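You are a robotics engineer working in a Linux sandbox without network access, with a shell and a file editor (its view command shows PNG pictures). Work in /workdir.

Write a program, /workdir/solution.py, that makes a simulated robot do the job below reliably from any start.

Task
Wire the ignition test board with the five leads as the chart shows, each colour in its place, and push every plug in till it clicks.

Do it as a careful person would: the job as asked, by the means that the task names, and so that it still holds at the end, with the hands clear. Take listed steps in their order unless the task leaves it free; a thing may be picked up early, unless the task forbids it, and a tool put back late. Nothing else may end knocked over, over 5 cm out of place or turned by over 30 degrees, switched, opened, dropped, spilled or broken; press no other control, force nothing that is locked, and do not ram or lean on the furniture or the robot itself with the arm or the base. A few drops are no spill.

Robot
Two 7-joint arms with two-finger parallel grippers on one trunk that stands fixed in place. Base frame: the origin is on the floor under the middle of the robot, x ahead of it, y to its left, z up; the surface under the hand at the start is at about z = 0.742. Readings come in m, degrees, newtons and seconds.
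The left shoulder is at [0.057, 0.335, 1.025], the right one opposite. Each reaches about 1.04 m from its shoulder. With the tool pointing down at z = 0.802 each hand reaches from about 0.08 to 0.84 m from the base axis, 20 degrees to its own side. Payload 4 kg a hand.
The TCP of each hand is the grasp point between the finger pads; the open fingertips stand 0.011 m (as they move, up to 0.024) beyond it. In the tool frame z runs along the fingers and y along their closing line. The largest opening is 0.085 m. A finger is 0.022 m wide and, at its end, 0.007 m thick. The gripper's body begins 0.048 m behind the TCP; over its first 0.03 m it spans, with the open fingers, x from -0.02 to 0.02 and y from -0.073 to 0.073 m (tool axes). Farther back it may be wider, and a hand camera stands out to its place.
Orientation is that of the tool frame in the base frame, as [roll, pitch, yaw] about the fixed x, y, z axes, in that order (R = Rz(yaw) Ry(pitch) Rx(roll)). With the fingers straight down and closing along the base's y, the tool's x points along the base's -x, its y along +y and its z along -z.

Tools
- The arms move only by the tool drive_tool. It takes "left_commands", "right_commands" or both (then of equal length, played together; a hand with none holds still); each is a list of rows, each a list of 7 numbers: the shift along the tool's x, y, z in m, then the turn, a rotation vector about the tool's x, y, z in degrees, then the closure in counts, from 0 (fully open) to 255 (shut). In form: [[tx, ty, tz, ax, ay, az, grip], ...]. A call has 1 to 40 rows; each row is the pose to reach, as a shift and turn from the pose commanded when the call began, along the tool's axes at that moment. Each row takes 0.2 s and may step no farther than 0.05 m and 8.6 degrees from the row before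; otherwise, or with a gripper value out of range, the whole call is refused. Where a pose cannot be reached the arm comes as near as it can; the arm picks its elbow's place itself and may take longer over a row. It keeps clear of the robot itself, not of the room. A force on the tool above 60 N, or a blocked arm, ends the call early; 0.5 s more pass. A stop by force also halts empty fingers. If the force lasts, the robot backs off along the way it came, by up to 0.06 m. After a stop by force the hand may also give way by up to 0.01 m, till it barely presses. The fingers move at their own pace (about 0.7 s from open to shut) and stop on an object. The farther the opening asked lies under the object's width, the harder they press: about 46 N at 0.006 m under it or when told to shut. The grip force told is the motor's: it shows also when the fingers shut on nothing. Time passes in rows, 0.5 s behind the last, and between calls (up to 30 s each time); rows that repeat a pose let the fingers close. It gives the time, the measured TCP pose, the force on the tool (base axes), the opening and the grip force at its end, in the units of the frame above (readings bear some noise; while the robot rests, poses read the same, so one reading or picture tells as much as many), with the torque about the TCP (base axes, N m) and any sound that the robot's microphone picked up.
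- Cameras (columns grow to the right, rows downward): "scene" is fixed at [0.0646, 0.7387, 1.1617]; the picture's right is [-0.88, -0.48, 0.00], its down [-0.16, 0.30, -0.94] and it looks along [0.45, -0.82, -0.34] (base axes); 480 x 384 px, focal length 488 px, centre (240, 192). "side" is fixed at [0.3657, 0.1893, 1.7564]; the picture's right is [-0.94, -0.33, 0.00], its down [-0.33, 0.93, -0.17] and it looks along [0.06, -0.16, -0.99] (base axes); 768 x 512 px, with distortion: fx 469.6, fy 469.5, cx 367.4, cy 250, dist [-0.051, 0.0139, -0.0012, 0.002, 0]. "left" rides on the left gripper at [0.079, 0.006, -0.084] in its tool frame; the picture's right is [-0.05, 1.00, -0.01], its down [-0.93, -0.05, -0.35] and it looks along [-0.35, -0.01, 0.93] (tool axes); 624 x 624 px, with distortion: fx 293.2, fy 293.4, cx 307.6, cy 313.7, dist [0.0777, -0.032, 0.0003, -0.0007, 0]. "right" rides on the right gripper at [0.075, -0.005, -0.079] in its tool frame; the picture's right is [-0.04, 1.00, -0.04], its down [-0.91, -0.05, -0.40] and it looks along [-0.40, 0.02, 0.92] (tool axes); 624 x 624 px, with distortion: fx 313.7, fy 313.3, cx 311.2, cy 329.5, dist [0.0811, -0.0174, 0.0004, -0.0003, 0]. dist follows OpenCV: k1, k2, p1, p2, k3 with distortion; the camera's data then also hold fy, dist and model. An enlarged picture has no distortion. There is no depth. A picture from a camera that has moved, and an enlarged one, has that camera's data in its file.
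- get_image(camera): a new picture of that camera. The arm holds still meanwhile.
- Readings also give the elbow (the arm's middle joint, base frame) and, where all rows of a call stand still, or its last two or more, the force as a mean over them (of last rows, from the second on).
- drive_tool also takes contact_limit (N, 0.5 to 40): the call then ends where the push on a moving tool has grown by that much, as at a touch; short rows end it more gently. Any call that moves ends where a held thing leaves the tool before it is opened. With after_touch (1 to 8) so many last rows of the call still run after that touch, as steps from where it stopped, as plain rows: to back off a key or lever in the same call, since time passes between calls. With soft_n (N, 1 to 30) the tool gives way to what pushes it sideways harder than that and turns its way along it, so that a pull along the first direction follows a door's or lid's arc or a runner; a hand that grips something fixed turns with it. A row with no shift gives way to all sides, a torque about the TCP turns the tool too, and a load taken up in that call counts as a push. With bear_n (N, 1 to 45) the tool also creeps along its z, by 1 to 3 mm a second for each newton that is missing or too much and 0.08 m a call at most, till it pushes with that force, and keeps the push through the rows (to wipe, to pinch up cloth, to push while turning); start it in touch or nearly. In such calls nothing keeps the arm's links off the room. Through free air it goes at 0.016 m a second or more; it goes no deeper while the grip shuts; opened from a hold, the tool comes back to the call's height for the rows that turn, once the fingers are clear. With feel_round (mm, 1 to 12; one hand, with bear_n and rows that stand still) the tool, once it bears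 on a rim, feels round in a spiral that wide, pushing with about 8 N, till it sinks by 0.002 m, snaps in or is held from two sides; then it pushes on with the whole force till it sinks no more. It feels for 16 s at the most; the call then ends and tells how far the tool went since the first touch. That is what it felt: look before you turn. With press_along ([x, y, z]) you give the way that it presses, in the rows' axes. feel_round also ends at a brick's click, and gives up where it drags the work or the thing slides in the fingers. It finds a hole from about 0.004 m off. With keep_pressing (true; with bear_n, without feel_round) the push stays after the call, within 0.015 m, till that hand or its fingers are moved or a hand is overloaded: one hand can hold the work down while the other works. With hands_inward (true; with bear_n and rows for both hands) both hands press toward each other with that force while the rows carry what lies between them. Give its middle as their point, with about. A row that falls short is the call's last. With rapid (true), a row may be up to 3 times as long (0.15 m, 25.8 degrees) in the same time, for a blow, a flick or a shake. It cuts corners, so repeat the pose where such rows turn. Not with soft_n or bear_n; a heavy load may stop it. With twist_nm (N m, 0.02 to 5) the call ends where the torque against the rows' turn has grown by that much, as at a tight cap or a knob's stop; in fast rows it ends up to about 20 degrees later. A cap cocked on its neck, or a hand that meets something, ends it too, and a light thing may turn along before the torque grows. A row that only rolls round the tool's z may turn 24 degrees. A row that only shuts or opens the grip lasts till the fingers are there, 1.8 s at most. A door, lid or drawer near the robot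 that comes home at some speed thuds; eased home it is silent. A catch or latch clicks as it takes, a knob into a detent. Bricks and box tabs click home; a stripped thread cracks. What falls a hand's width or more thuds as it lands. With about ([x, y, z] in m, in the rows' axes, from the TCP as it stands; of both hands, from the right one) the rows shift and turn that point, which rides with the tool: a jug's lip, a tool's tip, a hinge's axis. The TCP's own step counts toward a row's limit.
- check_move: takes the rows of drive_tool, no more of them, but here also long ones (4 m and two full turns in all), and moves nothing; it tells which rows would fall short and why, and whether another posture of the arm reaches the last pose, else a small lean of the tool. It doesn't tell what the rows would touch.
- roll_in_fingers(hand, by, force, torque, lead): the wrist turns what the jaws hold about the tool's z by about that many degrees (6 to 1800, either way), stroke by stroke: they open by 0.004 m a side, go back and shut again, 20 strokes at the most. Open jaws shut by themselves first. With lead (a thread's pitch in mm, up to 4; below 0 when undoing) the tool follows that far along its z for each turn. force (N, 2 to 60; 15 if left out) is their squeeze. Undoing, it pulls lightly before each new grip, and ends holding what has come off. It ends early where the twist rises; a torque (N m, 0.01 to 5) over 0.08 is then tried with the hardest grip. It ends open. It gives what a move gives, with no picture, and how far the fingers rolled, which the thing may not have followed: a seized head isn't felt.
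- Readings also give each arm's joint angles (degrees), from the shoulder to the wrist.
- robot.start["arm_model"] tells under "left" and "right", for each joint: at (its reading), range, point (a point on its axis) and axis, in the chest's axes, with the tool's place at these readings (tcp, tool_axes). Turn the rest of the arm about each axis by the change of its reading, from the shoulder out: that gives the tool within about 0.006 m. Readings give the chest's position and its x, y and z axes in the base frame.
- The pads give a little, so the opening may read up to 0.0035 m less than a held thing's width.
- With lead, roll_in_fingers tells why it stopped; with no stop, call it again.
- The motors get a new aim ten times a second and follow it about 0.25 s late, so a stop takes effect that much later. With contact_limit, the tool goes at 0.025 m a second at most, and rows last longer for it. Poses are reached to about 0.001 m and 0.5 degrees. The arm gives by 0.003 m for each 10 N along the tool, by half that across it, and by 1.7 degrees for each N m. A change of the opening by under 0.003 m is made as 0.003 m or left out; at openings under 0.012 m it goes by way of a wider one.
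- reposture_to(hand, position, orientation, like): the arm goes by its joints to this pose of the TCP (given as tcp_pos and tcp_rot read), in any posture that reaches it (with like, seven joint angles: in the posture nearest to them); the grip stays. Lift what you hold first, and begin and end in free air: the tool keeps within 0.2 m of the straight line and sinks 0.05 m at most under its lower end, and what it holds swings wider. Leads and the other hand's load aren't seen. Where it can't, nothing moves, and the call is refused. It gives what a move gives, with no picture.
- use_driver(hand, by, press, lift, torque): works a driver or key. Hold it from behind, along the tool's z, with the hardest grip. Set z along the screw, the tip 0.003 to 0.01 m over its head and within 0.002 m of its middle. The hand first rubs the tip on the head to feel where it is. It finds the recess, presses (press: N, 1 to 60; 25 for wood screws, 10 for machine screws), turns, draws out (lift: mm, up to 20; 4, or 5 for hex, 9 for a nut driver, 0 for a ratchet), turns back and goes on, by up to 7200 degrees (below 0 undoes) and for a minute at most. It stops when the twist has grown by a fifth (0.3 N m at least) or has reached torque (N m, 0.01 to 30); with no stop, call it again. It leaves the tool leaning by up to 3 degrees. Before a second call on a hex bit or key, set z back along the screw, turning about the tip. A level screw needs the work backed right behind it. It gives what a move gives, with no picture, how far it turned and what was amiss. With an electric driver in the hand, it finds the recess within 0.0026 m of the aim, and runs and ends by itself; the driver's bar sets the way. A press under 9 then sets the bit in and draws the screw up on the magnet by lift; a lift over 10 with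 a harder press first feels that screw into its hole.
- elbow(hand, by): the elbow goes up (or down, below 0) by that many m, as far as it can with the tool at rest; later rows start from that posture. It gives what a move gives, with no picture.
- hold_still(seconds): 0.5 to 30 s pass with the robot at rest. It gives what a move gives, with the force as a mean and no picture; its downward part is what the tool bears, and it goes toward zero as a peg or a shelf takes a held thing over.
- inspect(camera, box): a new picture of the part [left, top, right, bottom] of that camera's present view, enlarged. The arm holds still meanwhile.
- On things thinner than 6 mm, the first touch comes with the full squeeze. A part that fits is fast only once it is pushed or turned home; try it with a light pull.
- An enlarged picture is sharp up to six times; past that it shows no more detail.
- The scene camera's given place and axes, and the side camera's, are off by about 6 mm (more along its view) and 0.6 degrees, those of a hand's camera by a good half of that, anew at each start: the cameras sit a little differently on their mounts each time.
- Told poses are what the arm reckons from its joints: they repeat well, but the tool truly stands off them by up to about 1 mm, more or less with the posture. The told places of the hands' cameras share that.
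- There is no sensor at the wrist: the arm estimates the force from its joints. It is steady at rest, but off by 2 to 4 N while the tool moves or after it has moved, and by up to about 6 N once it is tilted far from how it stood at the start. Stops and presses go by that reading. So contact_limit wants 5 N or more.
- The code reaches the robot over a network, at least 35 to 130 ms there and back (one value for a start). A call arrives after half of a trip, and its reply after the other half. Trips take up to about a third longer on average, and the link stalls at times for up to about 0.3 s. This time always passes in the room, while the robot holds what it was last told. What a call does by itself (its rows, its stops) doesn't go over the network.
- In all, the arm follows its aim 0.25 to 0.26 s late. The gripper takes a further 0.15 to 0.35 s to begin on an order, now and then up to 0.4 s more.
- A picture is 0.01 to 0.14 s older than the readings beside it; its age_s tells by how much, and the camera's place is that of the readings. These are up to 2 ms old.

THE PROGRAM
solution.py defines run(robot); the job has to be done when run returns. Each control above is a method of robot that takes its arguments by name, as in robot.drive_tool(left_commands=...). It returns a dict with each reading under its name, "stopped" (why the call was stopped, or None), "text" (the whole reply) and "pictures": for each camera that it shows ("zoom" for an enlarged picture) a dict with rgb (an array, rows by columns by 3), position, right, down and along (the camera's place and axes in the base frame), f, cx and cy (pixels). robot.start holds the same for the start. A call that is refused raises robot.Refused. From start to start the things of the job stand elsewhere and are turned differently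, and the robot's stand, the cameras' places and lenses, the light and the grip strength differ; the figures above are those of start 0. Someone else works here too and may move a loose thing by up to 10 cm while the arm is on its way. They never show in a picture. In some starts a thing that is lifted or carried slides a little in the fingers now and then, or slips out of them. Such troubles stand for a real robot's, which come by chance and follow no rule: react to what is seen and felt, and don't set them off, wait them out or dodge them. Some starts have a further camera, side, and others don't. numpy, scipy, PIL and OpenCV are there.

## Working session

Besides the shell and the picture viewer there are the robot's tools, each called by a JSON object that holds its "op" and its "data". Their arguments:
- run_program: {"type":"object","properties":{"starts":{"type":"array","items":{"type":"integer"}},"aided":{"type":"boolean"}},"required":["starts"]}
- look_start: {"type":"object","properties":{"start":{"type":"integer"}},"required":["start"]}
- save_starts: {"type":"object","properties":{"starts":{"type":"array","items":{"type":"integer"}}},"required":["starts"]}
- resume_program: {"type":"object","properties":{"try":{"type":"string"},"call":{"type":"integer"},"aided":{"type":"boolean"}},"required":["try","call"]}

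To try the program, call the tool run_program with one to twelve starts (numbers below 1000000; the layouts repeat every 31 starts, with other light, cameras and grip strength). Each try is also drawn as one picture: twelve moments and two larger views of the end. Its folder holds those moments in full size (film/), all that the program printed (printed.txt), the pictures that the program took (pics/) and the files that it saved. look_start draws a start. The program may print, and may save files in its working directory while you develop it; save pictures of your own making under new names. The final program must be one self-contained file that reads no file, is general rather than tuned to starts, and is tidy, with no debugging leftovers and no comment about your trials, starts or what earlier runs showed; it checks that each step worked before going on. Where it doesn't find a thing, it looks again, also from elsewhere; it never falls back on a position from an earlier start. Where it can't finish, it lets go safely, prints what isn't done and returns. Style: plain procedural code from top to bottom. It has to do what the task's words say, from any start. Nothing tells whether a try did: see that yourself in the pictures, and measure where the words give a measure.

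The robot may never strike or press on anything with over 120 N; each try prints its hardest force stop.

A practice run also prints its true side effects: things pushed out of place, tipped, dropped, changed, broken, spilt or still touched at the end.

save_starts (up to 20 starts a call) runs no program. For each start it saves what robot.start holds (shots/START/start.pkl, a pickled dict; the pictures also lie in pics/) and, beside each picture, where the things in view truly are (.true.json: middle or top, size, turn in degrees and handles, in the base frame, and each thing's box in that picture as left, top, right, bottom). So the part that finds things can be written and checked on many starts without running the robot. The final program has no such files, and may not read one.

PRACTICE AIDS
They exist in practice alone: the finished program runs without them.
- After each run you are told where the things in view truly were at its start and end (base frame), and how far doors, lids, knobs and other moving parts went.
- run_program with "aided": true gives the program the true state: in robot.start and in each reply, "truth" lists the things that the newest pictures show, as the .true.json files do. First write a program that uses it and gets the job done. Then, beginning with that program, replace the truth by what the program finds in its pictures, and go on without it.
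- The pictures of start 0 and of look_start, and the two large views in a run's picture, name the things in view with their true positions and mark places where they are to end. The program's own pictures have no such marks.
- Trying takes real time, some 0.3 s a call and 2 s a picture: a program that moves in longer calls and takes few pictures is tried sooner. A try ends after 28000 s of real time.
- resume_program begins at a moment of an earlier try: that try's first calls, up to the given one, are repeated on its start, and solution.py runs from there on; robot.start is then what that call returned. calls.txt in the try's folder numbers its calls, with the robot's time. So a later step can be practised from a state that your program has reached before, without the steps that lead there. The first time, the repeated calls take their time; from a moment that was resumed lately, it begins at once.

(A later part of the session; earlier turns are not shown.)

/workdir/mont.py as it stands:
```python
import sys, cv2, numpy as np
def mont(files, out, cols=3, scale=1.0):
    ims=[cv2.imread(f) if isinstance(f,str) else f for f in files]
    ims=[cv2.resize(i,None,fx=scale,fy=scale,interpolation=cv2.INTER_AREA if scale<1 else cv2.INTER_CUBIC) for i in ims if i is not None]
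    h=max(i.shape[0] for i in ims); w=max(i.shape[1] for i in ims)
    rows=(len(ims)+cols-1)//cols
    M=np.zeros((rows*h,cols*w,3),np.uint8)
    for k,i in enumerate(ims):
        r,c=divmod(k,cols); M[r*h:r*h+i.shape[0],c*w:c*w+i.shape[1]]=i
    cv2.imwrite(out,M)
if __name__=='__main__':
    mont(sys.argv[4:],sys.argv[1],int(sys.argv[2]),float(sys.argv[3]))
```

View /workdir/v/a.png

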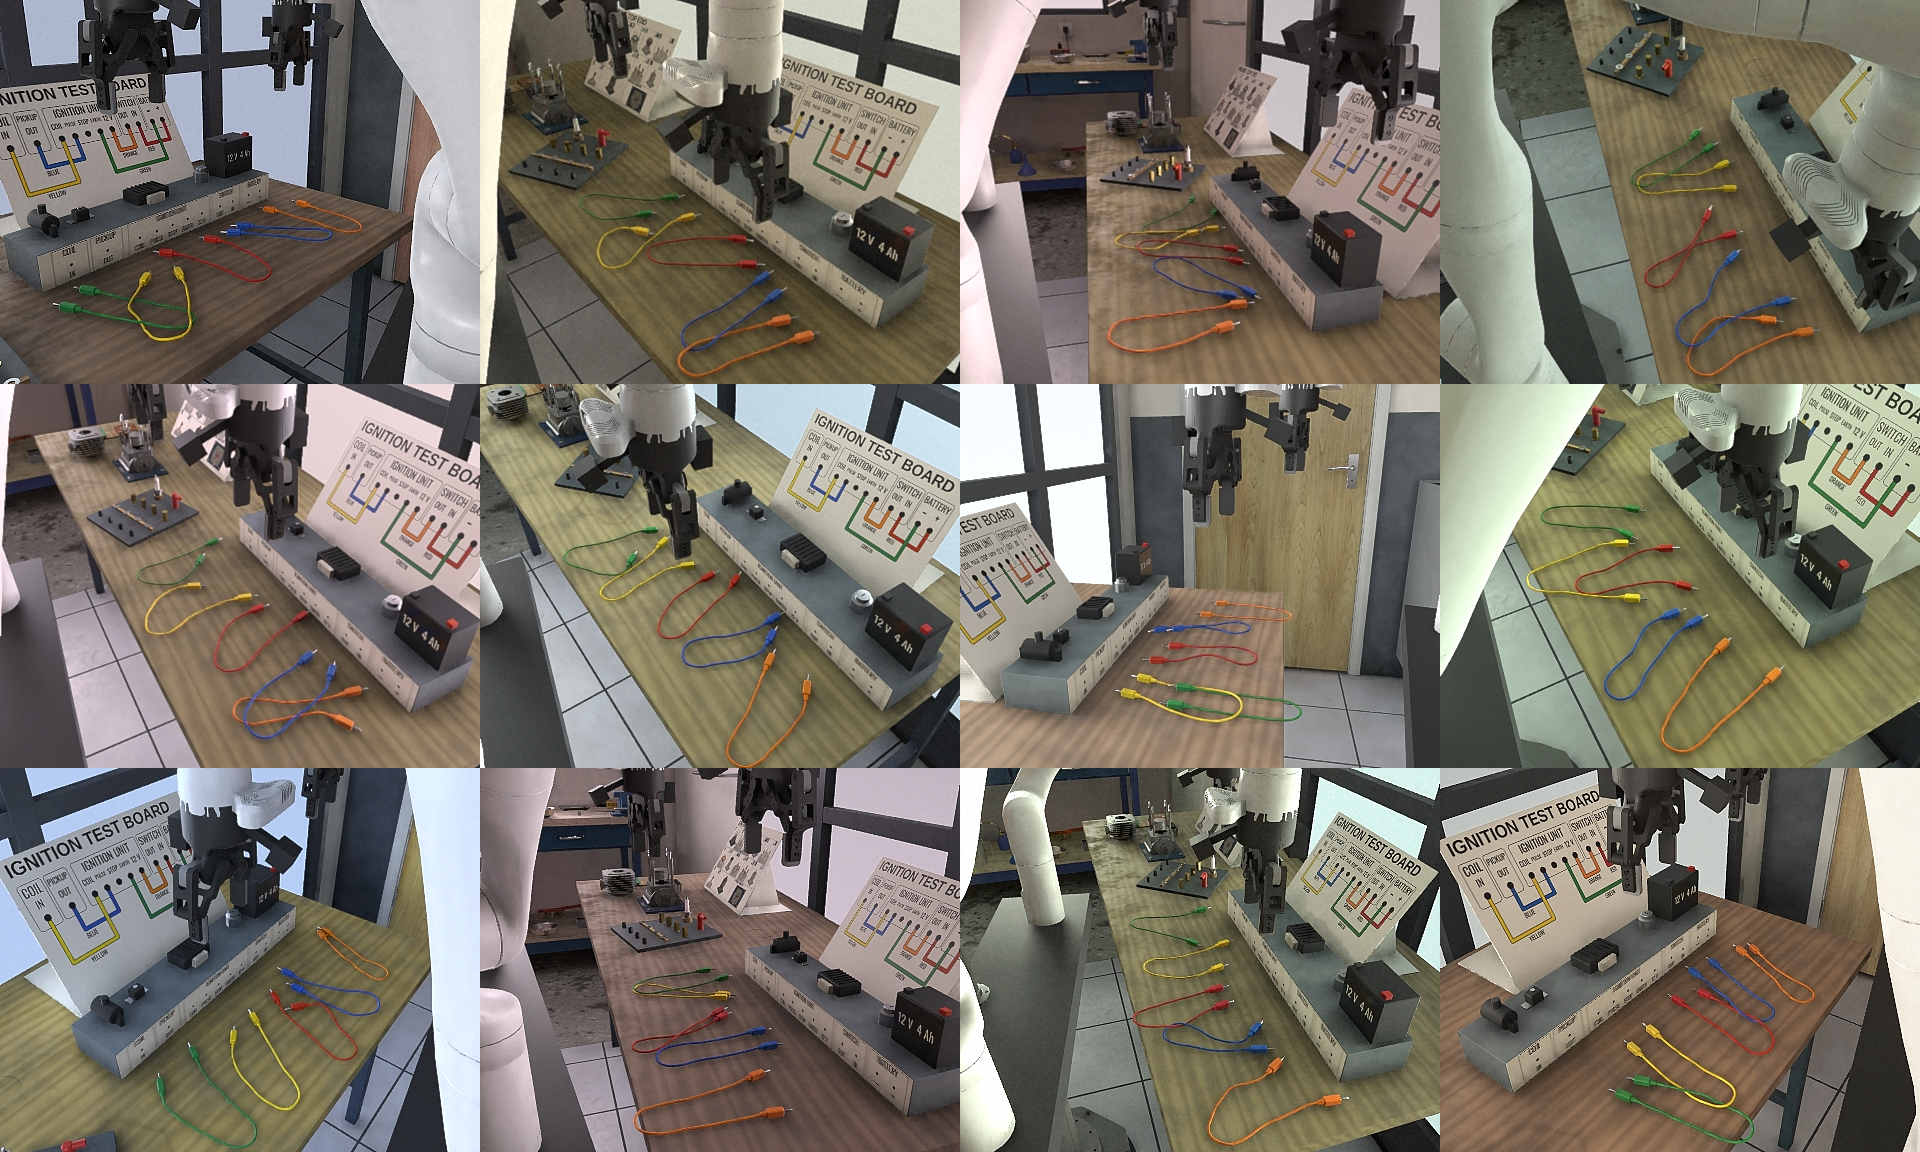

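View /workdir/v/b.png

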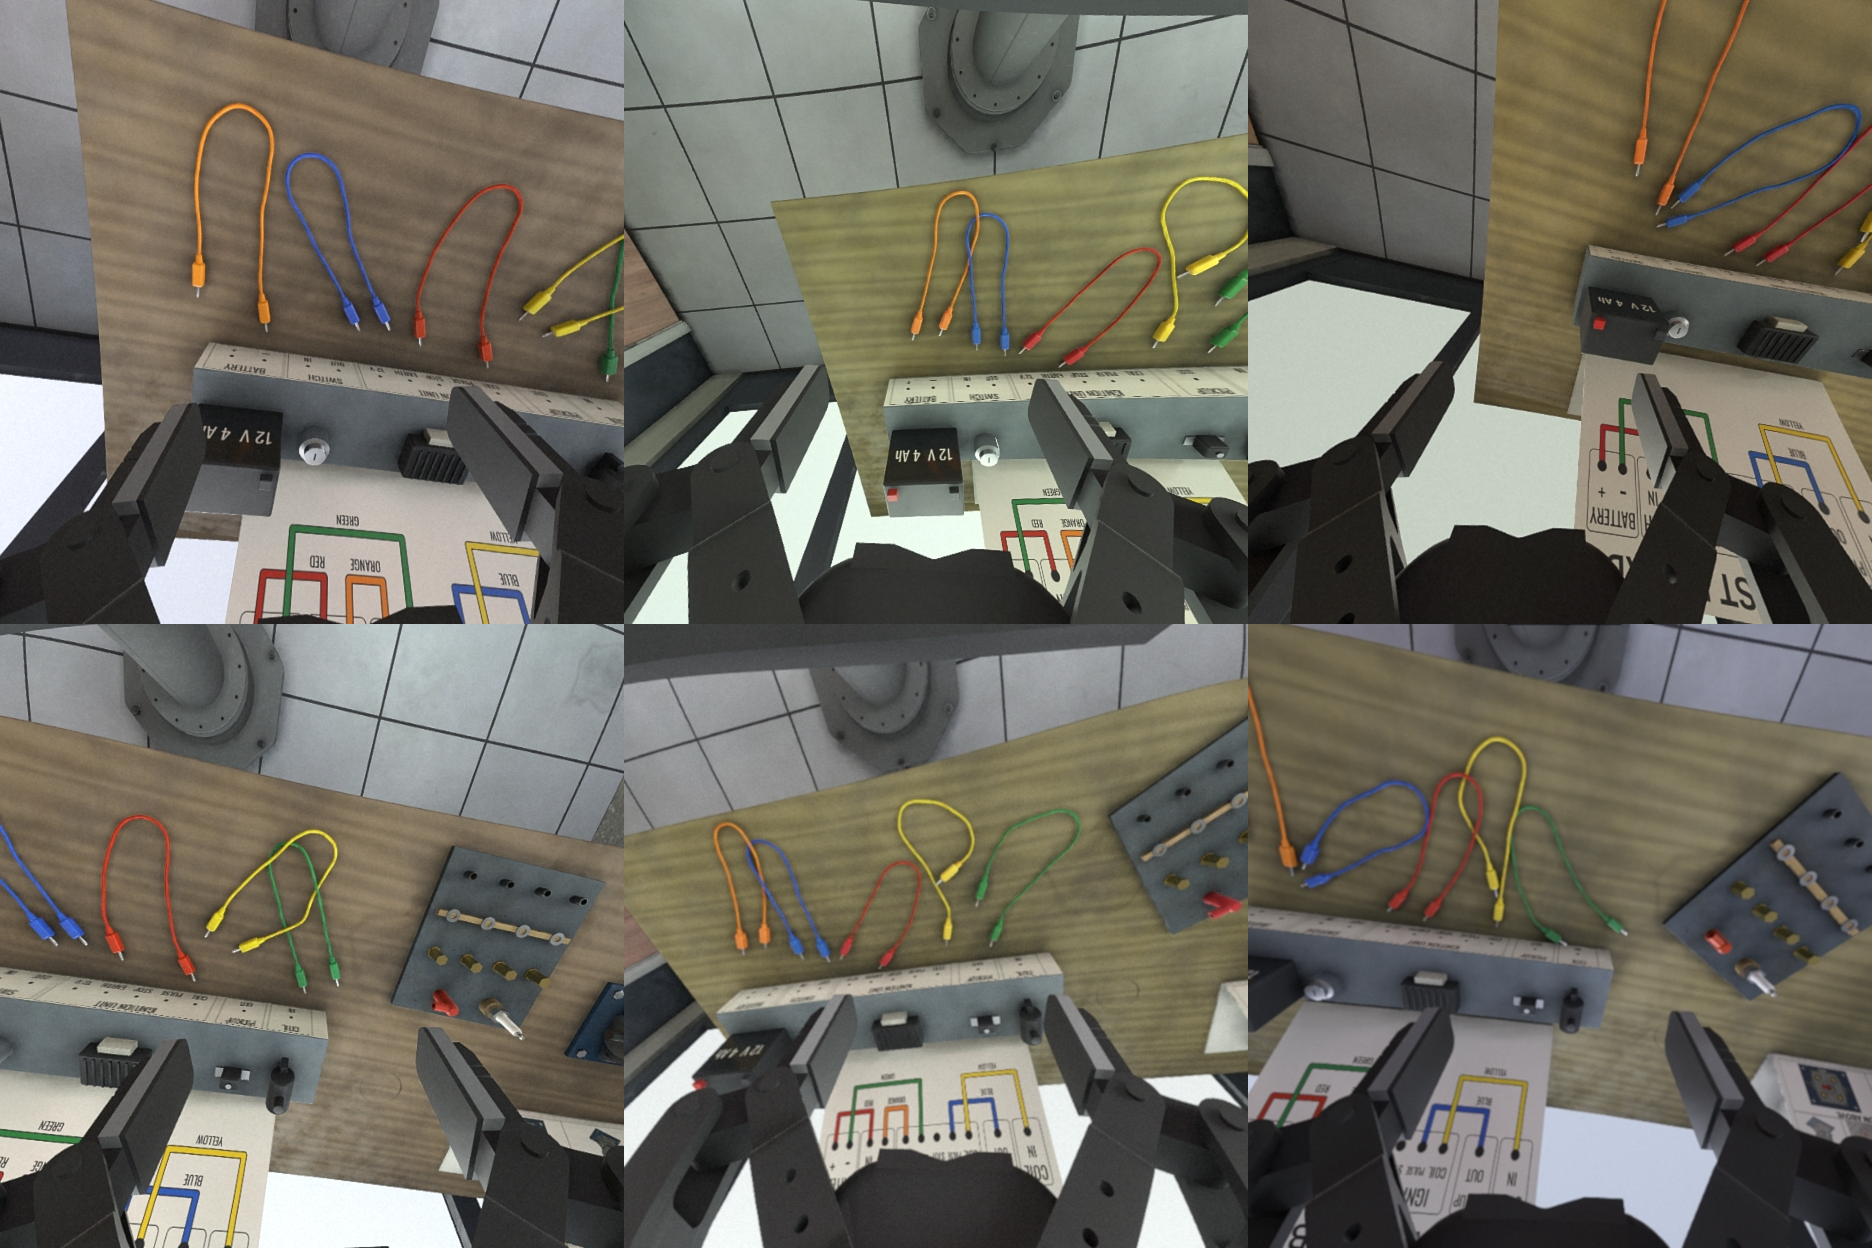

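View /workdir/v/c.png

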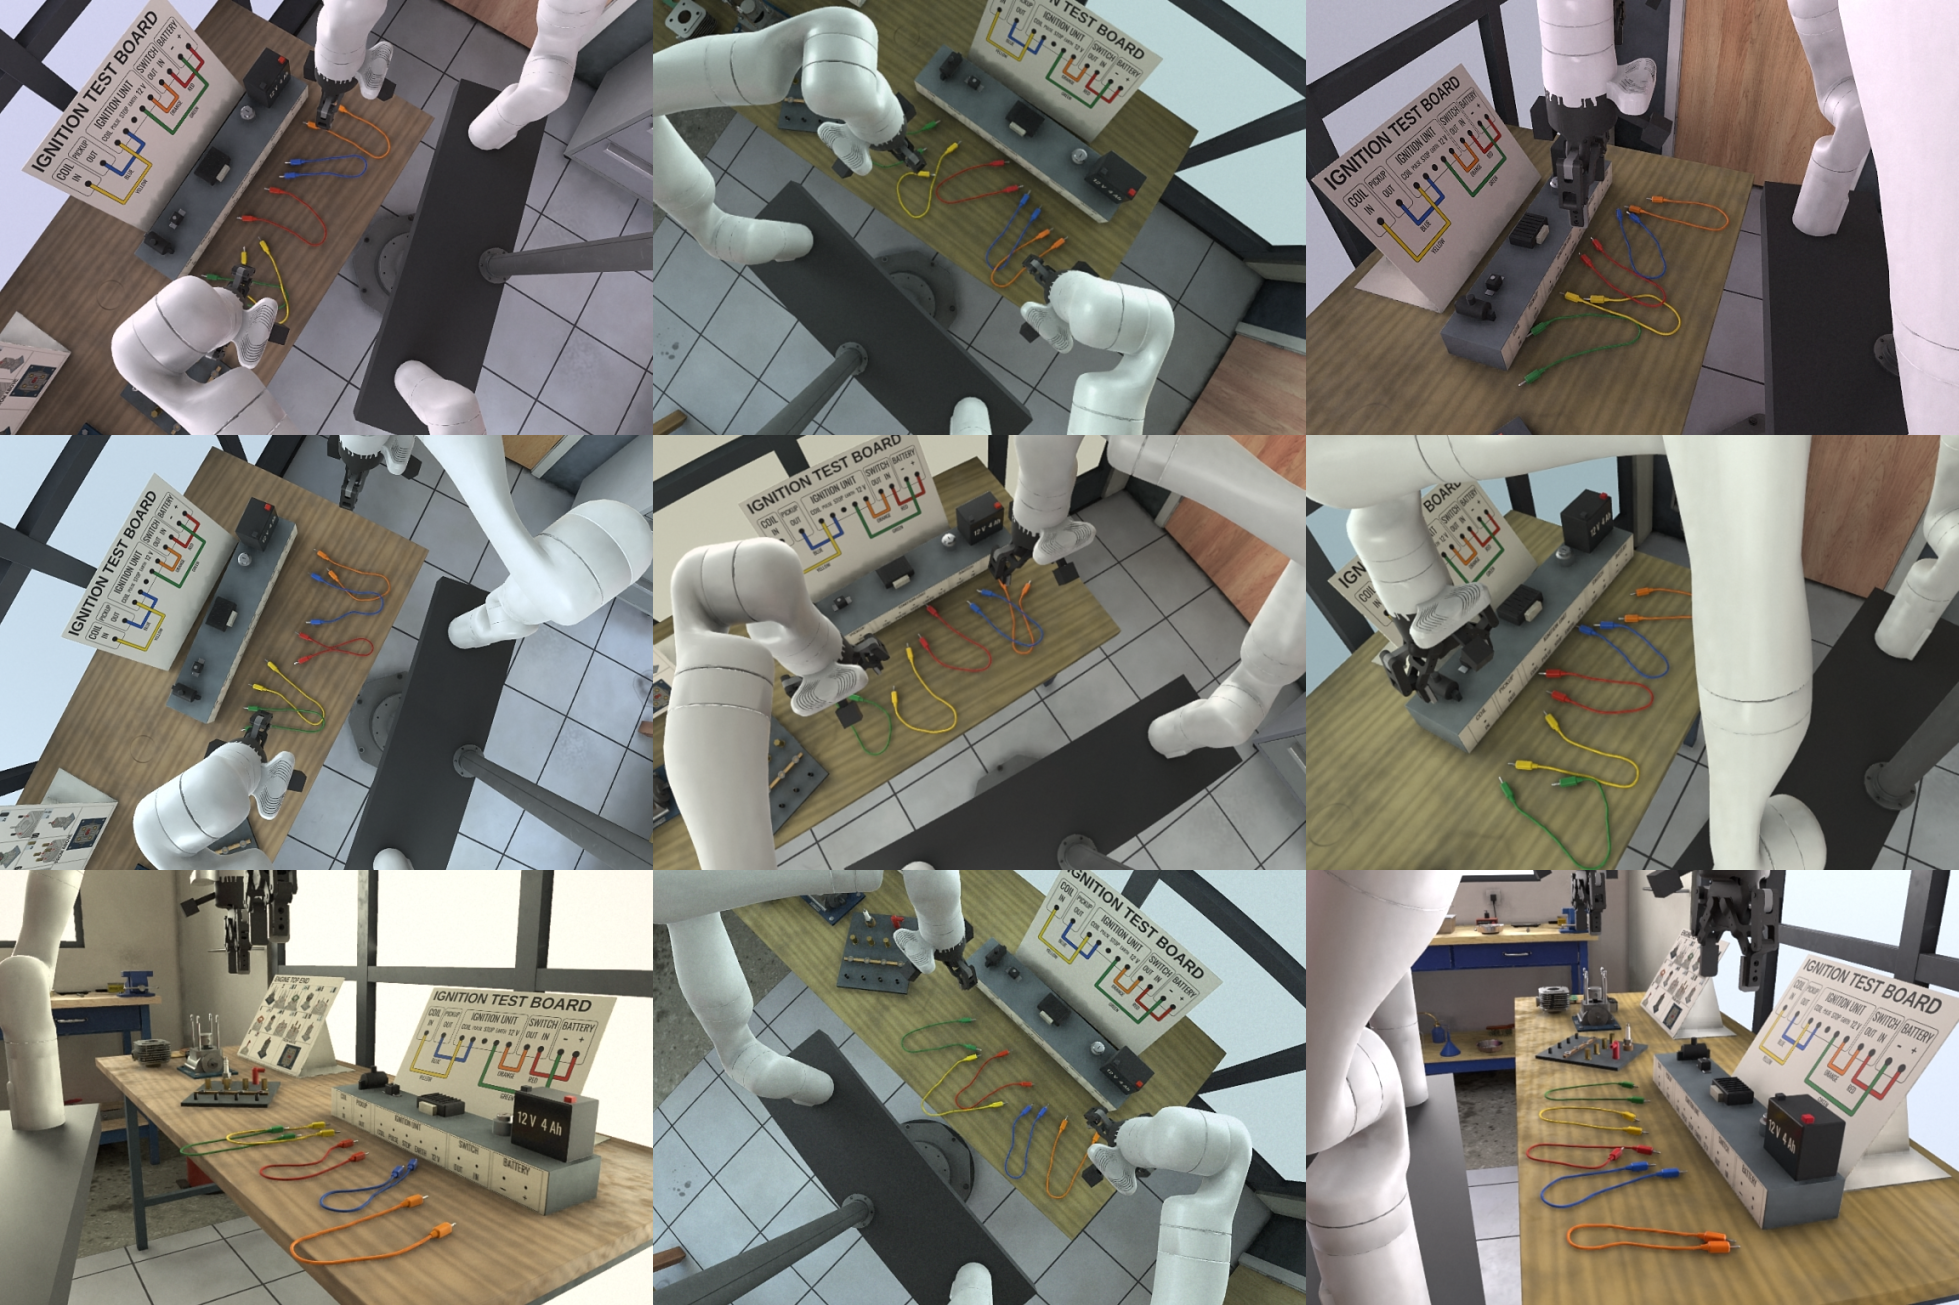

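```bash
cd /workdir; mkdir -p dev; cat > dev/base.py <<'E'
import pickle, time
import cv2
import numpy as np
from scipy.spatial.transform import Rotation as Rot

S = {}
def pose(hand):
    r = S['last']
    return np.array(r[hand+'_tcp_pos'], float), Rot.from_euler('xyz', r[hand+'_tcp_rot'], degrees=True).as_matrix()

def tool_R(yaw, tilt):
    # yaw: heading of the pin (deg); tilt: lean of the hand back from the pin
    return Rot.from_euler('z', yaw, degrees=True).as_matrix() @ Rot.from_euler('y', -tilt, degrees=True).as_matrix() @ np.diag([-1., 1, -1])

def move(robot, hand, p=None, R=None, grip=None, step=0.04, turn=8.0, hold=0, **kw):
    p0, R0 = pose(hand)
    p = p0 if p is None else np.array(p, float)
    R = R0 if R is None else R
    if grip is not None: S['grip'+hand] = grip
    g = S.get('grip'+hand, 0)
    d = R0.T @ (p-p0); rv = Rot.from_matrix(R0.T @ R).as_rotvec(degrees=True)
    n = int(max(1, np.ceil(np.linalg.norm(d)/step), np.ceil(np.linalg.norm(rv)/turn)))
    rows = [[*map(float, d*k/n), *map(float, rv*k/n), g] for k in range(1, n+1)]
    rows += [rows[-1]]*hold
    r = robot.drive_tool(**{hand+'_commands': rows}, **kw)
    S['last'] = r
    print('move', hand, np.round(p,4), '->', r[hand+'_tcp_pos'], r[hand+'_tcp_rot'], 'F', r[hand+'_contact_force'], 'w', r[hand+'_width'], r[hand+'_grasp_force'], r['stopped'], 't', r['time'], list(r['pictures']))
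    return r

def snap(robot, cam, name, box=None):
    r = robot.get_image(camera=cam) if box is None else robot.inspect(camera=cam, box=[int(b) for b in box])
    pic = list(r['pictures'].values())[0]
    pickle.dump({'pic': pic, 'r': {k: v for k, v in S['last'].items() if k != 'pictures'}, 'truth': r.get('truth')}, open(name+'.pkl', 'wb'))
    print('snap', name, pic['rgb'].shape, {k: v for k, v in pic.items() if k != 'rgb'}, [k for k in r if k != 'pictures'][:6], r.get('time'))
    return pic
E
cat dev/base.py - > solution.py <<'E'

def run(robot):
    S['last'] = robot.start
    print([t['name'] for t in robot.start['truth']] if isinstance(robot.start['truth'], list) else robot.start['truth'])
    h = 'right'
    r = move(robot, 'left', [0.35, 0.40, 1.05])
    print(r['text'])
    move(robot, h, [0.48, 0.04, 0.95], tool_R(-13, 35))
    snap(robot, h, 'a0')
    snap(robot, h, 'a1', [212, 300, 412, 500])
    move(robot, h, [0.50, 0.035, 0.86], tool_R(-13, 35))
    snap(robot, h, 'a2')
    snap(robot, h, 'a3', [212, 280, 412, 380])
    move(robot, h, [0.536, 0.003, 0.82], tool_R(8, 15), grip=150)
    snap(robot, h, 'a4')
    snap(robot, h, 'a5', [242, 210, 382, 350])
    r = move(robot, h, [0.536, 0.003, 0.75], tool_R(8, 15), contact_limit=6)
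    print(r['text'])
    p, R = pose(h)
    move(robot, h, p + [0, 0, 0.003])
    snap(robot, h, 'a6')
    r = move(robot, h, grip=255)
    print(r['text'])
    snap(robot, h, 'a7')
    move(robot, h, [0.536, 0.003, 0.82])
    snap(robot, h, 'a8', [222, 300, 422, 500])
    move(robot, h, [0.555, -0.18, 0.795], tool_R(-13, 15)) if False else None
    move(robot, h, [0.50, -0.15, 0.80], tool_R(-13, 15))
    snap(robot, h, 'a9')
    snap(robot, h, 'a10', [222, 300, 422, 500])
    snap(robot, 'scene', 'a11', [150, 100, 350, 260])
E
```

```text
(no output)
```

{"op": "run_program", "data": {"starts": [0], "aided": true}}

```text
start 0: the program ran to its end; ended at 16 s after 21 calls; force stops 0; side effects: ig red lead b is still touched; picture: runs/002_start0/film.png
truly, at the start (base frame, m): red lead middle [0.447, 0.058, 0.745]; red plug middle [0.577, 0.094, 0.748], turned -74.0 degrees; red plug middle [0.536, 0.003, 0.748], turned -82.0 degrees; orange lead middle [0.367, -0.211, 0.745]; orange plug middle [0.503, -0.196, 0.748], turned -88.0 degrees; orange plug middle [0.452, -0.268, 0.748], turned -102.0 degrees; green lead middle [0.489, 0.264, 0.746]; green plug middle [0.597, 0.312, 0.748], turned -79.0 degrees; green plug middle [0.607, 0.261, 0.748], turned -78.0 degrees; blue lead middle [0.406, -0.11, 0.745]; blue plug middle [0.512, -0.047, 0.748], turned -65.0 degrees; blue plug middle [0.511, -0.086, 0.748], turned -66.0 degrees; yellow lead middle [0.46, 0.251, 0.749]; yellow plug middle [0.548, 0.187, 0.749], turned -160.0 degrees; yellow plug middle [0.512, 0.144, 0.748], turned -128.0 degrees; ignition test board middle [0.664, -0.002, 0.823], turned -103.0 degrees
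truly, at the end (base frame, m): red lead middle [0.445, -0.023, 0.752]; red plug middle [0.571, 0.089, 0.748], turned -51.0 degrees; red plug middle [0.501, -0.151, 0.777], turned -103.0 degrees; orange lead middle [0.367, -0.211, 0.745]; orange plug middle [0.503, -0.196, 0.748], turned -88.0 degrees; orange plug middle [0.452, -0.268, 0.748], turned -102.0 degrees; green lead middle [0.489, 0.264, 0.746]; green plug middle [0.597, 0.312, 0.748], turned -79.0 degrees; green plug middle [0.607, 0.261, 0.748], turned -78.0 degrees; blue lead middle [0.406, -0.11, 0.745]; blue plug middle [0.512, -0.047, 0.748], turned -65.0 degrees; blue plug middle [0.511, -0.086, 0.748], turned -66.0 degrees; yellow lead middle [0.46, 0.251, 0.749]; yellow plug middle [0.548, 0.187, 0.749], turned -160.0 degrees; yellow plug middle [0.512, 0.144, 0.748], turned -128.0 degrees; ignition test board middle [0.664, -0.002, 0.823], turned -103.0 degrees
.0, -172.1]
right_contact_force: [1.0, -1.6, -1.3]
right_mean force: [0.99, -1.71, -1.23]
right_torque: [0.3, 0.1, 0.01]
right_width: 0.0122
right_grasp_force: 45.8
right_joint angles: [23.9, 50.6, -25.1, 92.1, 48.9, 36.5, 110.3]
right_elbow: [0.3581, -0.2039, 1.2941]
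right joints allow a turn about the tool's z of: [360.0, -80.0]
chest position: [0.0001, -0.0, 1.0248]
chest axes: [[1.0, 0.0, 0.0], [0.0, 1.0, 0.0], [0.0, 0.0, 1.0]]
snap a7 (624, 624, 3) {'position': array([ 0.4435, -0.0142,  0.8274]), 'right': array([-0.109 ,  0.9925,  0.0539]), 'down': array([0.7808, 0.0519, 0.6225]), 'along': array([ 0.6152,  0.1099, -0.7807]), 'f': 313.7, 'cx': 311.2, 'cy': 329.5, 'fy': 313.3, 'dist': array([ 0.0811, -0.0174,  0.0004, -0.0003,  0.    ]), 'model': 'radial', 'age_s': 0.019} ['stopped', 'text', 'taken', 'truth'] None
move right [0.536 0.003 0.82 ] -> [0.5359, 0.0037, 0.8201] [-180.0, 15.0, -172.2] F [2.2, -0.7, -1.0] w 0.0122 45.9 None t 13.2 []
snap a8 (624, 624, 3) {'position': array([ 0.4432, -0.0132,  0.8771]), 'right': array([-0.108 ,  0.9926,  0.0547]), 'down': array([0.7812, 0.0507, 0.6223]), 'along': array([ 0.6149,  0.1099, -0.7809]), 'f': 987.3, 'cx': 278.6, 'cy': 95.5, 'age_s': 0.017} ['stopped', 'text', '3.15 times; it has an f, cx and cy of its own', 'truth'] None
move right [ 0.5  -0.15  0.8 ] -> [0.5005, -0.15, 0.7989] [-179.9, 14.7, 167.2] F [2.2, -0.8, -1.4] w 0.0122 45.7 None t 15.4 []
snap a9 (624, 624, 3) {'position': array([ 0.4083, -0.1333,  0.8565]), 'right': array([0.2495, 0.967 , 0.0515]), 'down': array([ 0.7519, -0.2269,  0.6191]), 'along': array([ 0.6103, -0.1157, -0.7837]), 'f': 313.7, 'cx': 311.2, 'cy': 329.5, 'fy': 313.3, 'dist': array([ 0.0811, -0.0174,  0.0004, -0.0003,  0.    ]), 'model': 'radial', 'age_s': 0.034} ['stopped', 'text', 'taken', 'truth'] None
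snap a10 (624, 624, 3) {'position': array([ 0.4083, -0.1333,  0.8565]), 'right': array([0.2494, 0.967 , 0.0516]), 'down': array([ 0.7519, -0.2269,  0.6192]), 'along': array([ 0.6103, -0.1157, -0.7837]), 'f': 987.3, 'cx': 278.6, 'cy': 95.5, 'age_s': 0.038} ['stopped', 'text', '3.15 times; it has an f, cx and cy of its own', 'truth'] None
snap a11 (384, 480, 3) {'position': array([0.0646, 0.7387, 1.1617]), 'right': array([-0.8762, -0.4819,  0.    ]), 'down': array([-0.1633,  0.297 , -0.9408]), 'along': array([ 0.4533, -0.8244, -0.339 ]), 'f': 1170.8, 'cx': 216.0, 'cy': 220.8, 'age_s': 0.082} ['stopped', 'text', '2.40 times; it has an f, cx and cy of its own', 'truth'] None
```

```bash
cd /workdir; ls runs/002_start0 runs/002_start0/pics; grep -v '^snap' runs/002_start0/printed.txt | cut -c1-250 | head -60; cut -c1-150 runs/002_start0/calls.txt; cd runs/002_start0; python3 ../../mont.py ../../v/a.png 3 1 $(ls pics/*.png | grep -v 000_ | head -6);  python3 ../../mont.py ../../v/b.png 3 1 $(ls pics/*.png | grep -v 000_| tail -6)
```

```text
runs/002_start0:
a0.pkl
a1.pkl
a10.pkl
a11.pkl
a2.pkl
a3.pkl
a4.pkl
a5.pkl
a6.pkl
a7.pkl
a8.pkl
a9.pkl
calls.txt
film
film.png
pics
printed.txt
solution.py

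runs/002_start0/pics:
000_left.json
000_left.png
000_right.json
000_right.png
000_scene.json
000_scene.png
000_side.json
000_side.png
003_right.json
003_right.png
004_zoom.json
004_zoom.png
006_right.json
006_right.png
007_zoom.json
007_zoom.png
010_right.json
010_right.png
011_zoom.json
011_zoom.png
014_right.json
014_right.png
017_right.json
017_right.png
019_zoom.json
019_zoom.png
021_right.json
021_right.png
022_zoom.json
022_zoom.png
023_zoom.json
023_zoom.png
['red lead', 'red plug', 'red plug', 'orange lead', 'orange plug', 'orange plug', 'green lead', 'green plug', 'green plug', 'blue lead', 'blue plug', 'blue plug', 'yellow lead', 'yellow plug', 'yellow plug', 'ignition test board']
move left [0.35 0.4  1.05] -> [0.3502, 0.4001, 1.0499] [-179.8, 0.2, 180.0] F [1.7, -1.1, 1.3] w 0.0851 0.0 None t 1.8 []
time: 1.8
left_tcp_pos: [0.3502, 0.4001, 1.0499]
left_tcp_rot: [-179.8, 0.2, 180.0]
left_contact_force: [1.7, -1.1, 1.3]
left_torque: [0.32, -0.02, 0.04]
left_width: 0.0851
left_grasp_force: 0.0
left_joint angles: [-91.7, 15.1, -92.6, 105.0, 15.3, 76.0, 175.4]
left_elbow: [0.045, 0.4329, 1.433]
right_tcp_pos: [0.4379, -0.1405, 1.0437]
right_tcp_rot: [179.9, 0.0, -179.9]
right_contact_force: [0.7, 0.3, 0.2]
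right_torque: [-0.02, 0.1, -0.07]
right_width: 0.0851
right_grasp_force: 0.0
right_joint angles: [-0.8, 20.5, -38.7, 86.6, 12.9, 77.4, 141.2]
right_elbow: [0.203, -0.3389, 1.4199]
left joints allow a turn about the tool's z of: [60.0, -360.0]
chest position: [0.0001, -0.0, 1.0248]
chest axes: [[1.0, 0.0001, 0.0], [-0.0001, 1.0, 0.0], [0.0, 0.0, 1.0]]
move right [0.48 0.04 0.95] -> [0.48, 0.0397, 0.9507] [-179.8, 35.2, 166.8] F [2.7, -1.4, -2.5] w 0.0851 0.1 None t 3.5 []
move right [0.5   0.035 0.86 ] -> [0.4998, 0.0348, 0.859] [-180.0, 34.8, 167.1] F [1.9, 0.2, -1.7] w 0.0851 0.2 None t 4.8 []
move right [0.536 0.003 0.82 ] -> [0.5362, 0.0037, 0.8198] [179.9, 15.1, -171.6] F [2.1, -0.7, -1.4] w 0.0353 0.1 None t 6.8 []
move right [0.536 0.003 0.75 ] -> [0.5361, 0.0033, 0.767] [180.0, 15.0, -172.1] F [1.1, -1.3, -0.6] w 0.0353 0.1 stopped in row 2 (right hand): the force on the tool changed by as much as was asked; the commanded pose now lies on the row's line, as f
time: 10.0
left_tcp_pos: [0.3502, 0.4002, 1.0501]
left_tcp_rot: [-179.9, 0.1, -179.9]
left_contact_force: [1.0, -0.7, 0.4]
left_torque: [0.21, -0.08, 0.08]
left_width: 0.0851
left_grasp_force: 0.2
left_joint angles: [-91.4, 15.0, -92.3, 104.9, 15.3, 76.1, 175.3]
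left_elbow: [0.0451, 0.4319, 1.4329]
right_tcp_pos: [0.5361, 0.0033, 0.767]
right_tcp_rot: [180.0, 15.0, -172.1]
right_contact_force: [1.1, -1.3, -0.6]
right_torque: [0.23, 0.16, 0.07]
right_width: 0.0353
right_grasp_force: 0.1
right_joint angles: [24.0, 50.9, -24.9, 92.1, 49.1, 36.2, 110.1]
right_elbow: [0.3591, -0.2031, 1.292]
right joints allow a turn about the tool's z of: [360.0, -80.0]
chest position: [0.0001, -0.0, 1.0248]
chest axes: [[1.0, 0.0, 0.0], [0.0, 1.0, 0.0], [0.0, 0.0, 1.0]]
stopped in row 2 (right hand): the force on the tool changed by as much as was asked; the commanded pose now lies on the row's line, as far along as the tool got
move right [0.5361 0.0033 0.77  ] -> [0.5361, 0.003, 0.7704] [180.0, 15.0, -172.1] F [1.0, -1.8, -1.3] w 0.0353 0.0 None t 10.8 []
move right [0.5361 0.003  0.7704] -> [0.5361, 0.003, 0.7704] [180.0, 15.0, -172.1] F [1.0, -1.6, -1.3] w 0.0122 45.8 None t 12.2 []
time: 12.2
left_tcp_pos: [0.3502, 0.4002, 1.0501]
left_tcp_rot: [-179.9, 0.1, -179.9]
left_contact_force: [1.0, -0.7, 0.4]
left_mean force: [1.08, -0.7, 0.47]
left_torque: [0.21, -0.06, 0.07]
left_width: 0.0851
left_grasp_force: 0.0
left_joint angles: [-91.4, 15.0, -92.3, 104.9, 15.3, 76.1, 175.3]
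left_elbow: [0.0451, 0.4319, 1.4329]
right_tcp_pos: [0.5361, 0.003, 0.7704]
1 1.8 s drive_tool
2 3.5 s drive_tool
3 3.6 s get_image
4 3.7 s inspect
5 4.8 s drive_tool
6 4.9 s get_image
7 5.0 s inspect
8 6.8 s drive_tool
9 6.9 s get_image
10 7.0 s inspect
11 10.0 s drive_tool
12 10.8 s drive_tool
13 10.8 s get_image
14 12.2 s drive_tool
15 12.3 s get_image
16 13.2 s drive_tool
17 13.3 s inspect
18 15.4 s drive_tool
19 15.5 s get_image
20 15.5 s inspect
21 15.6 s inspect
```

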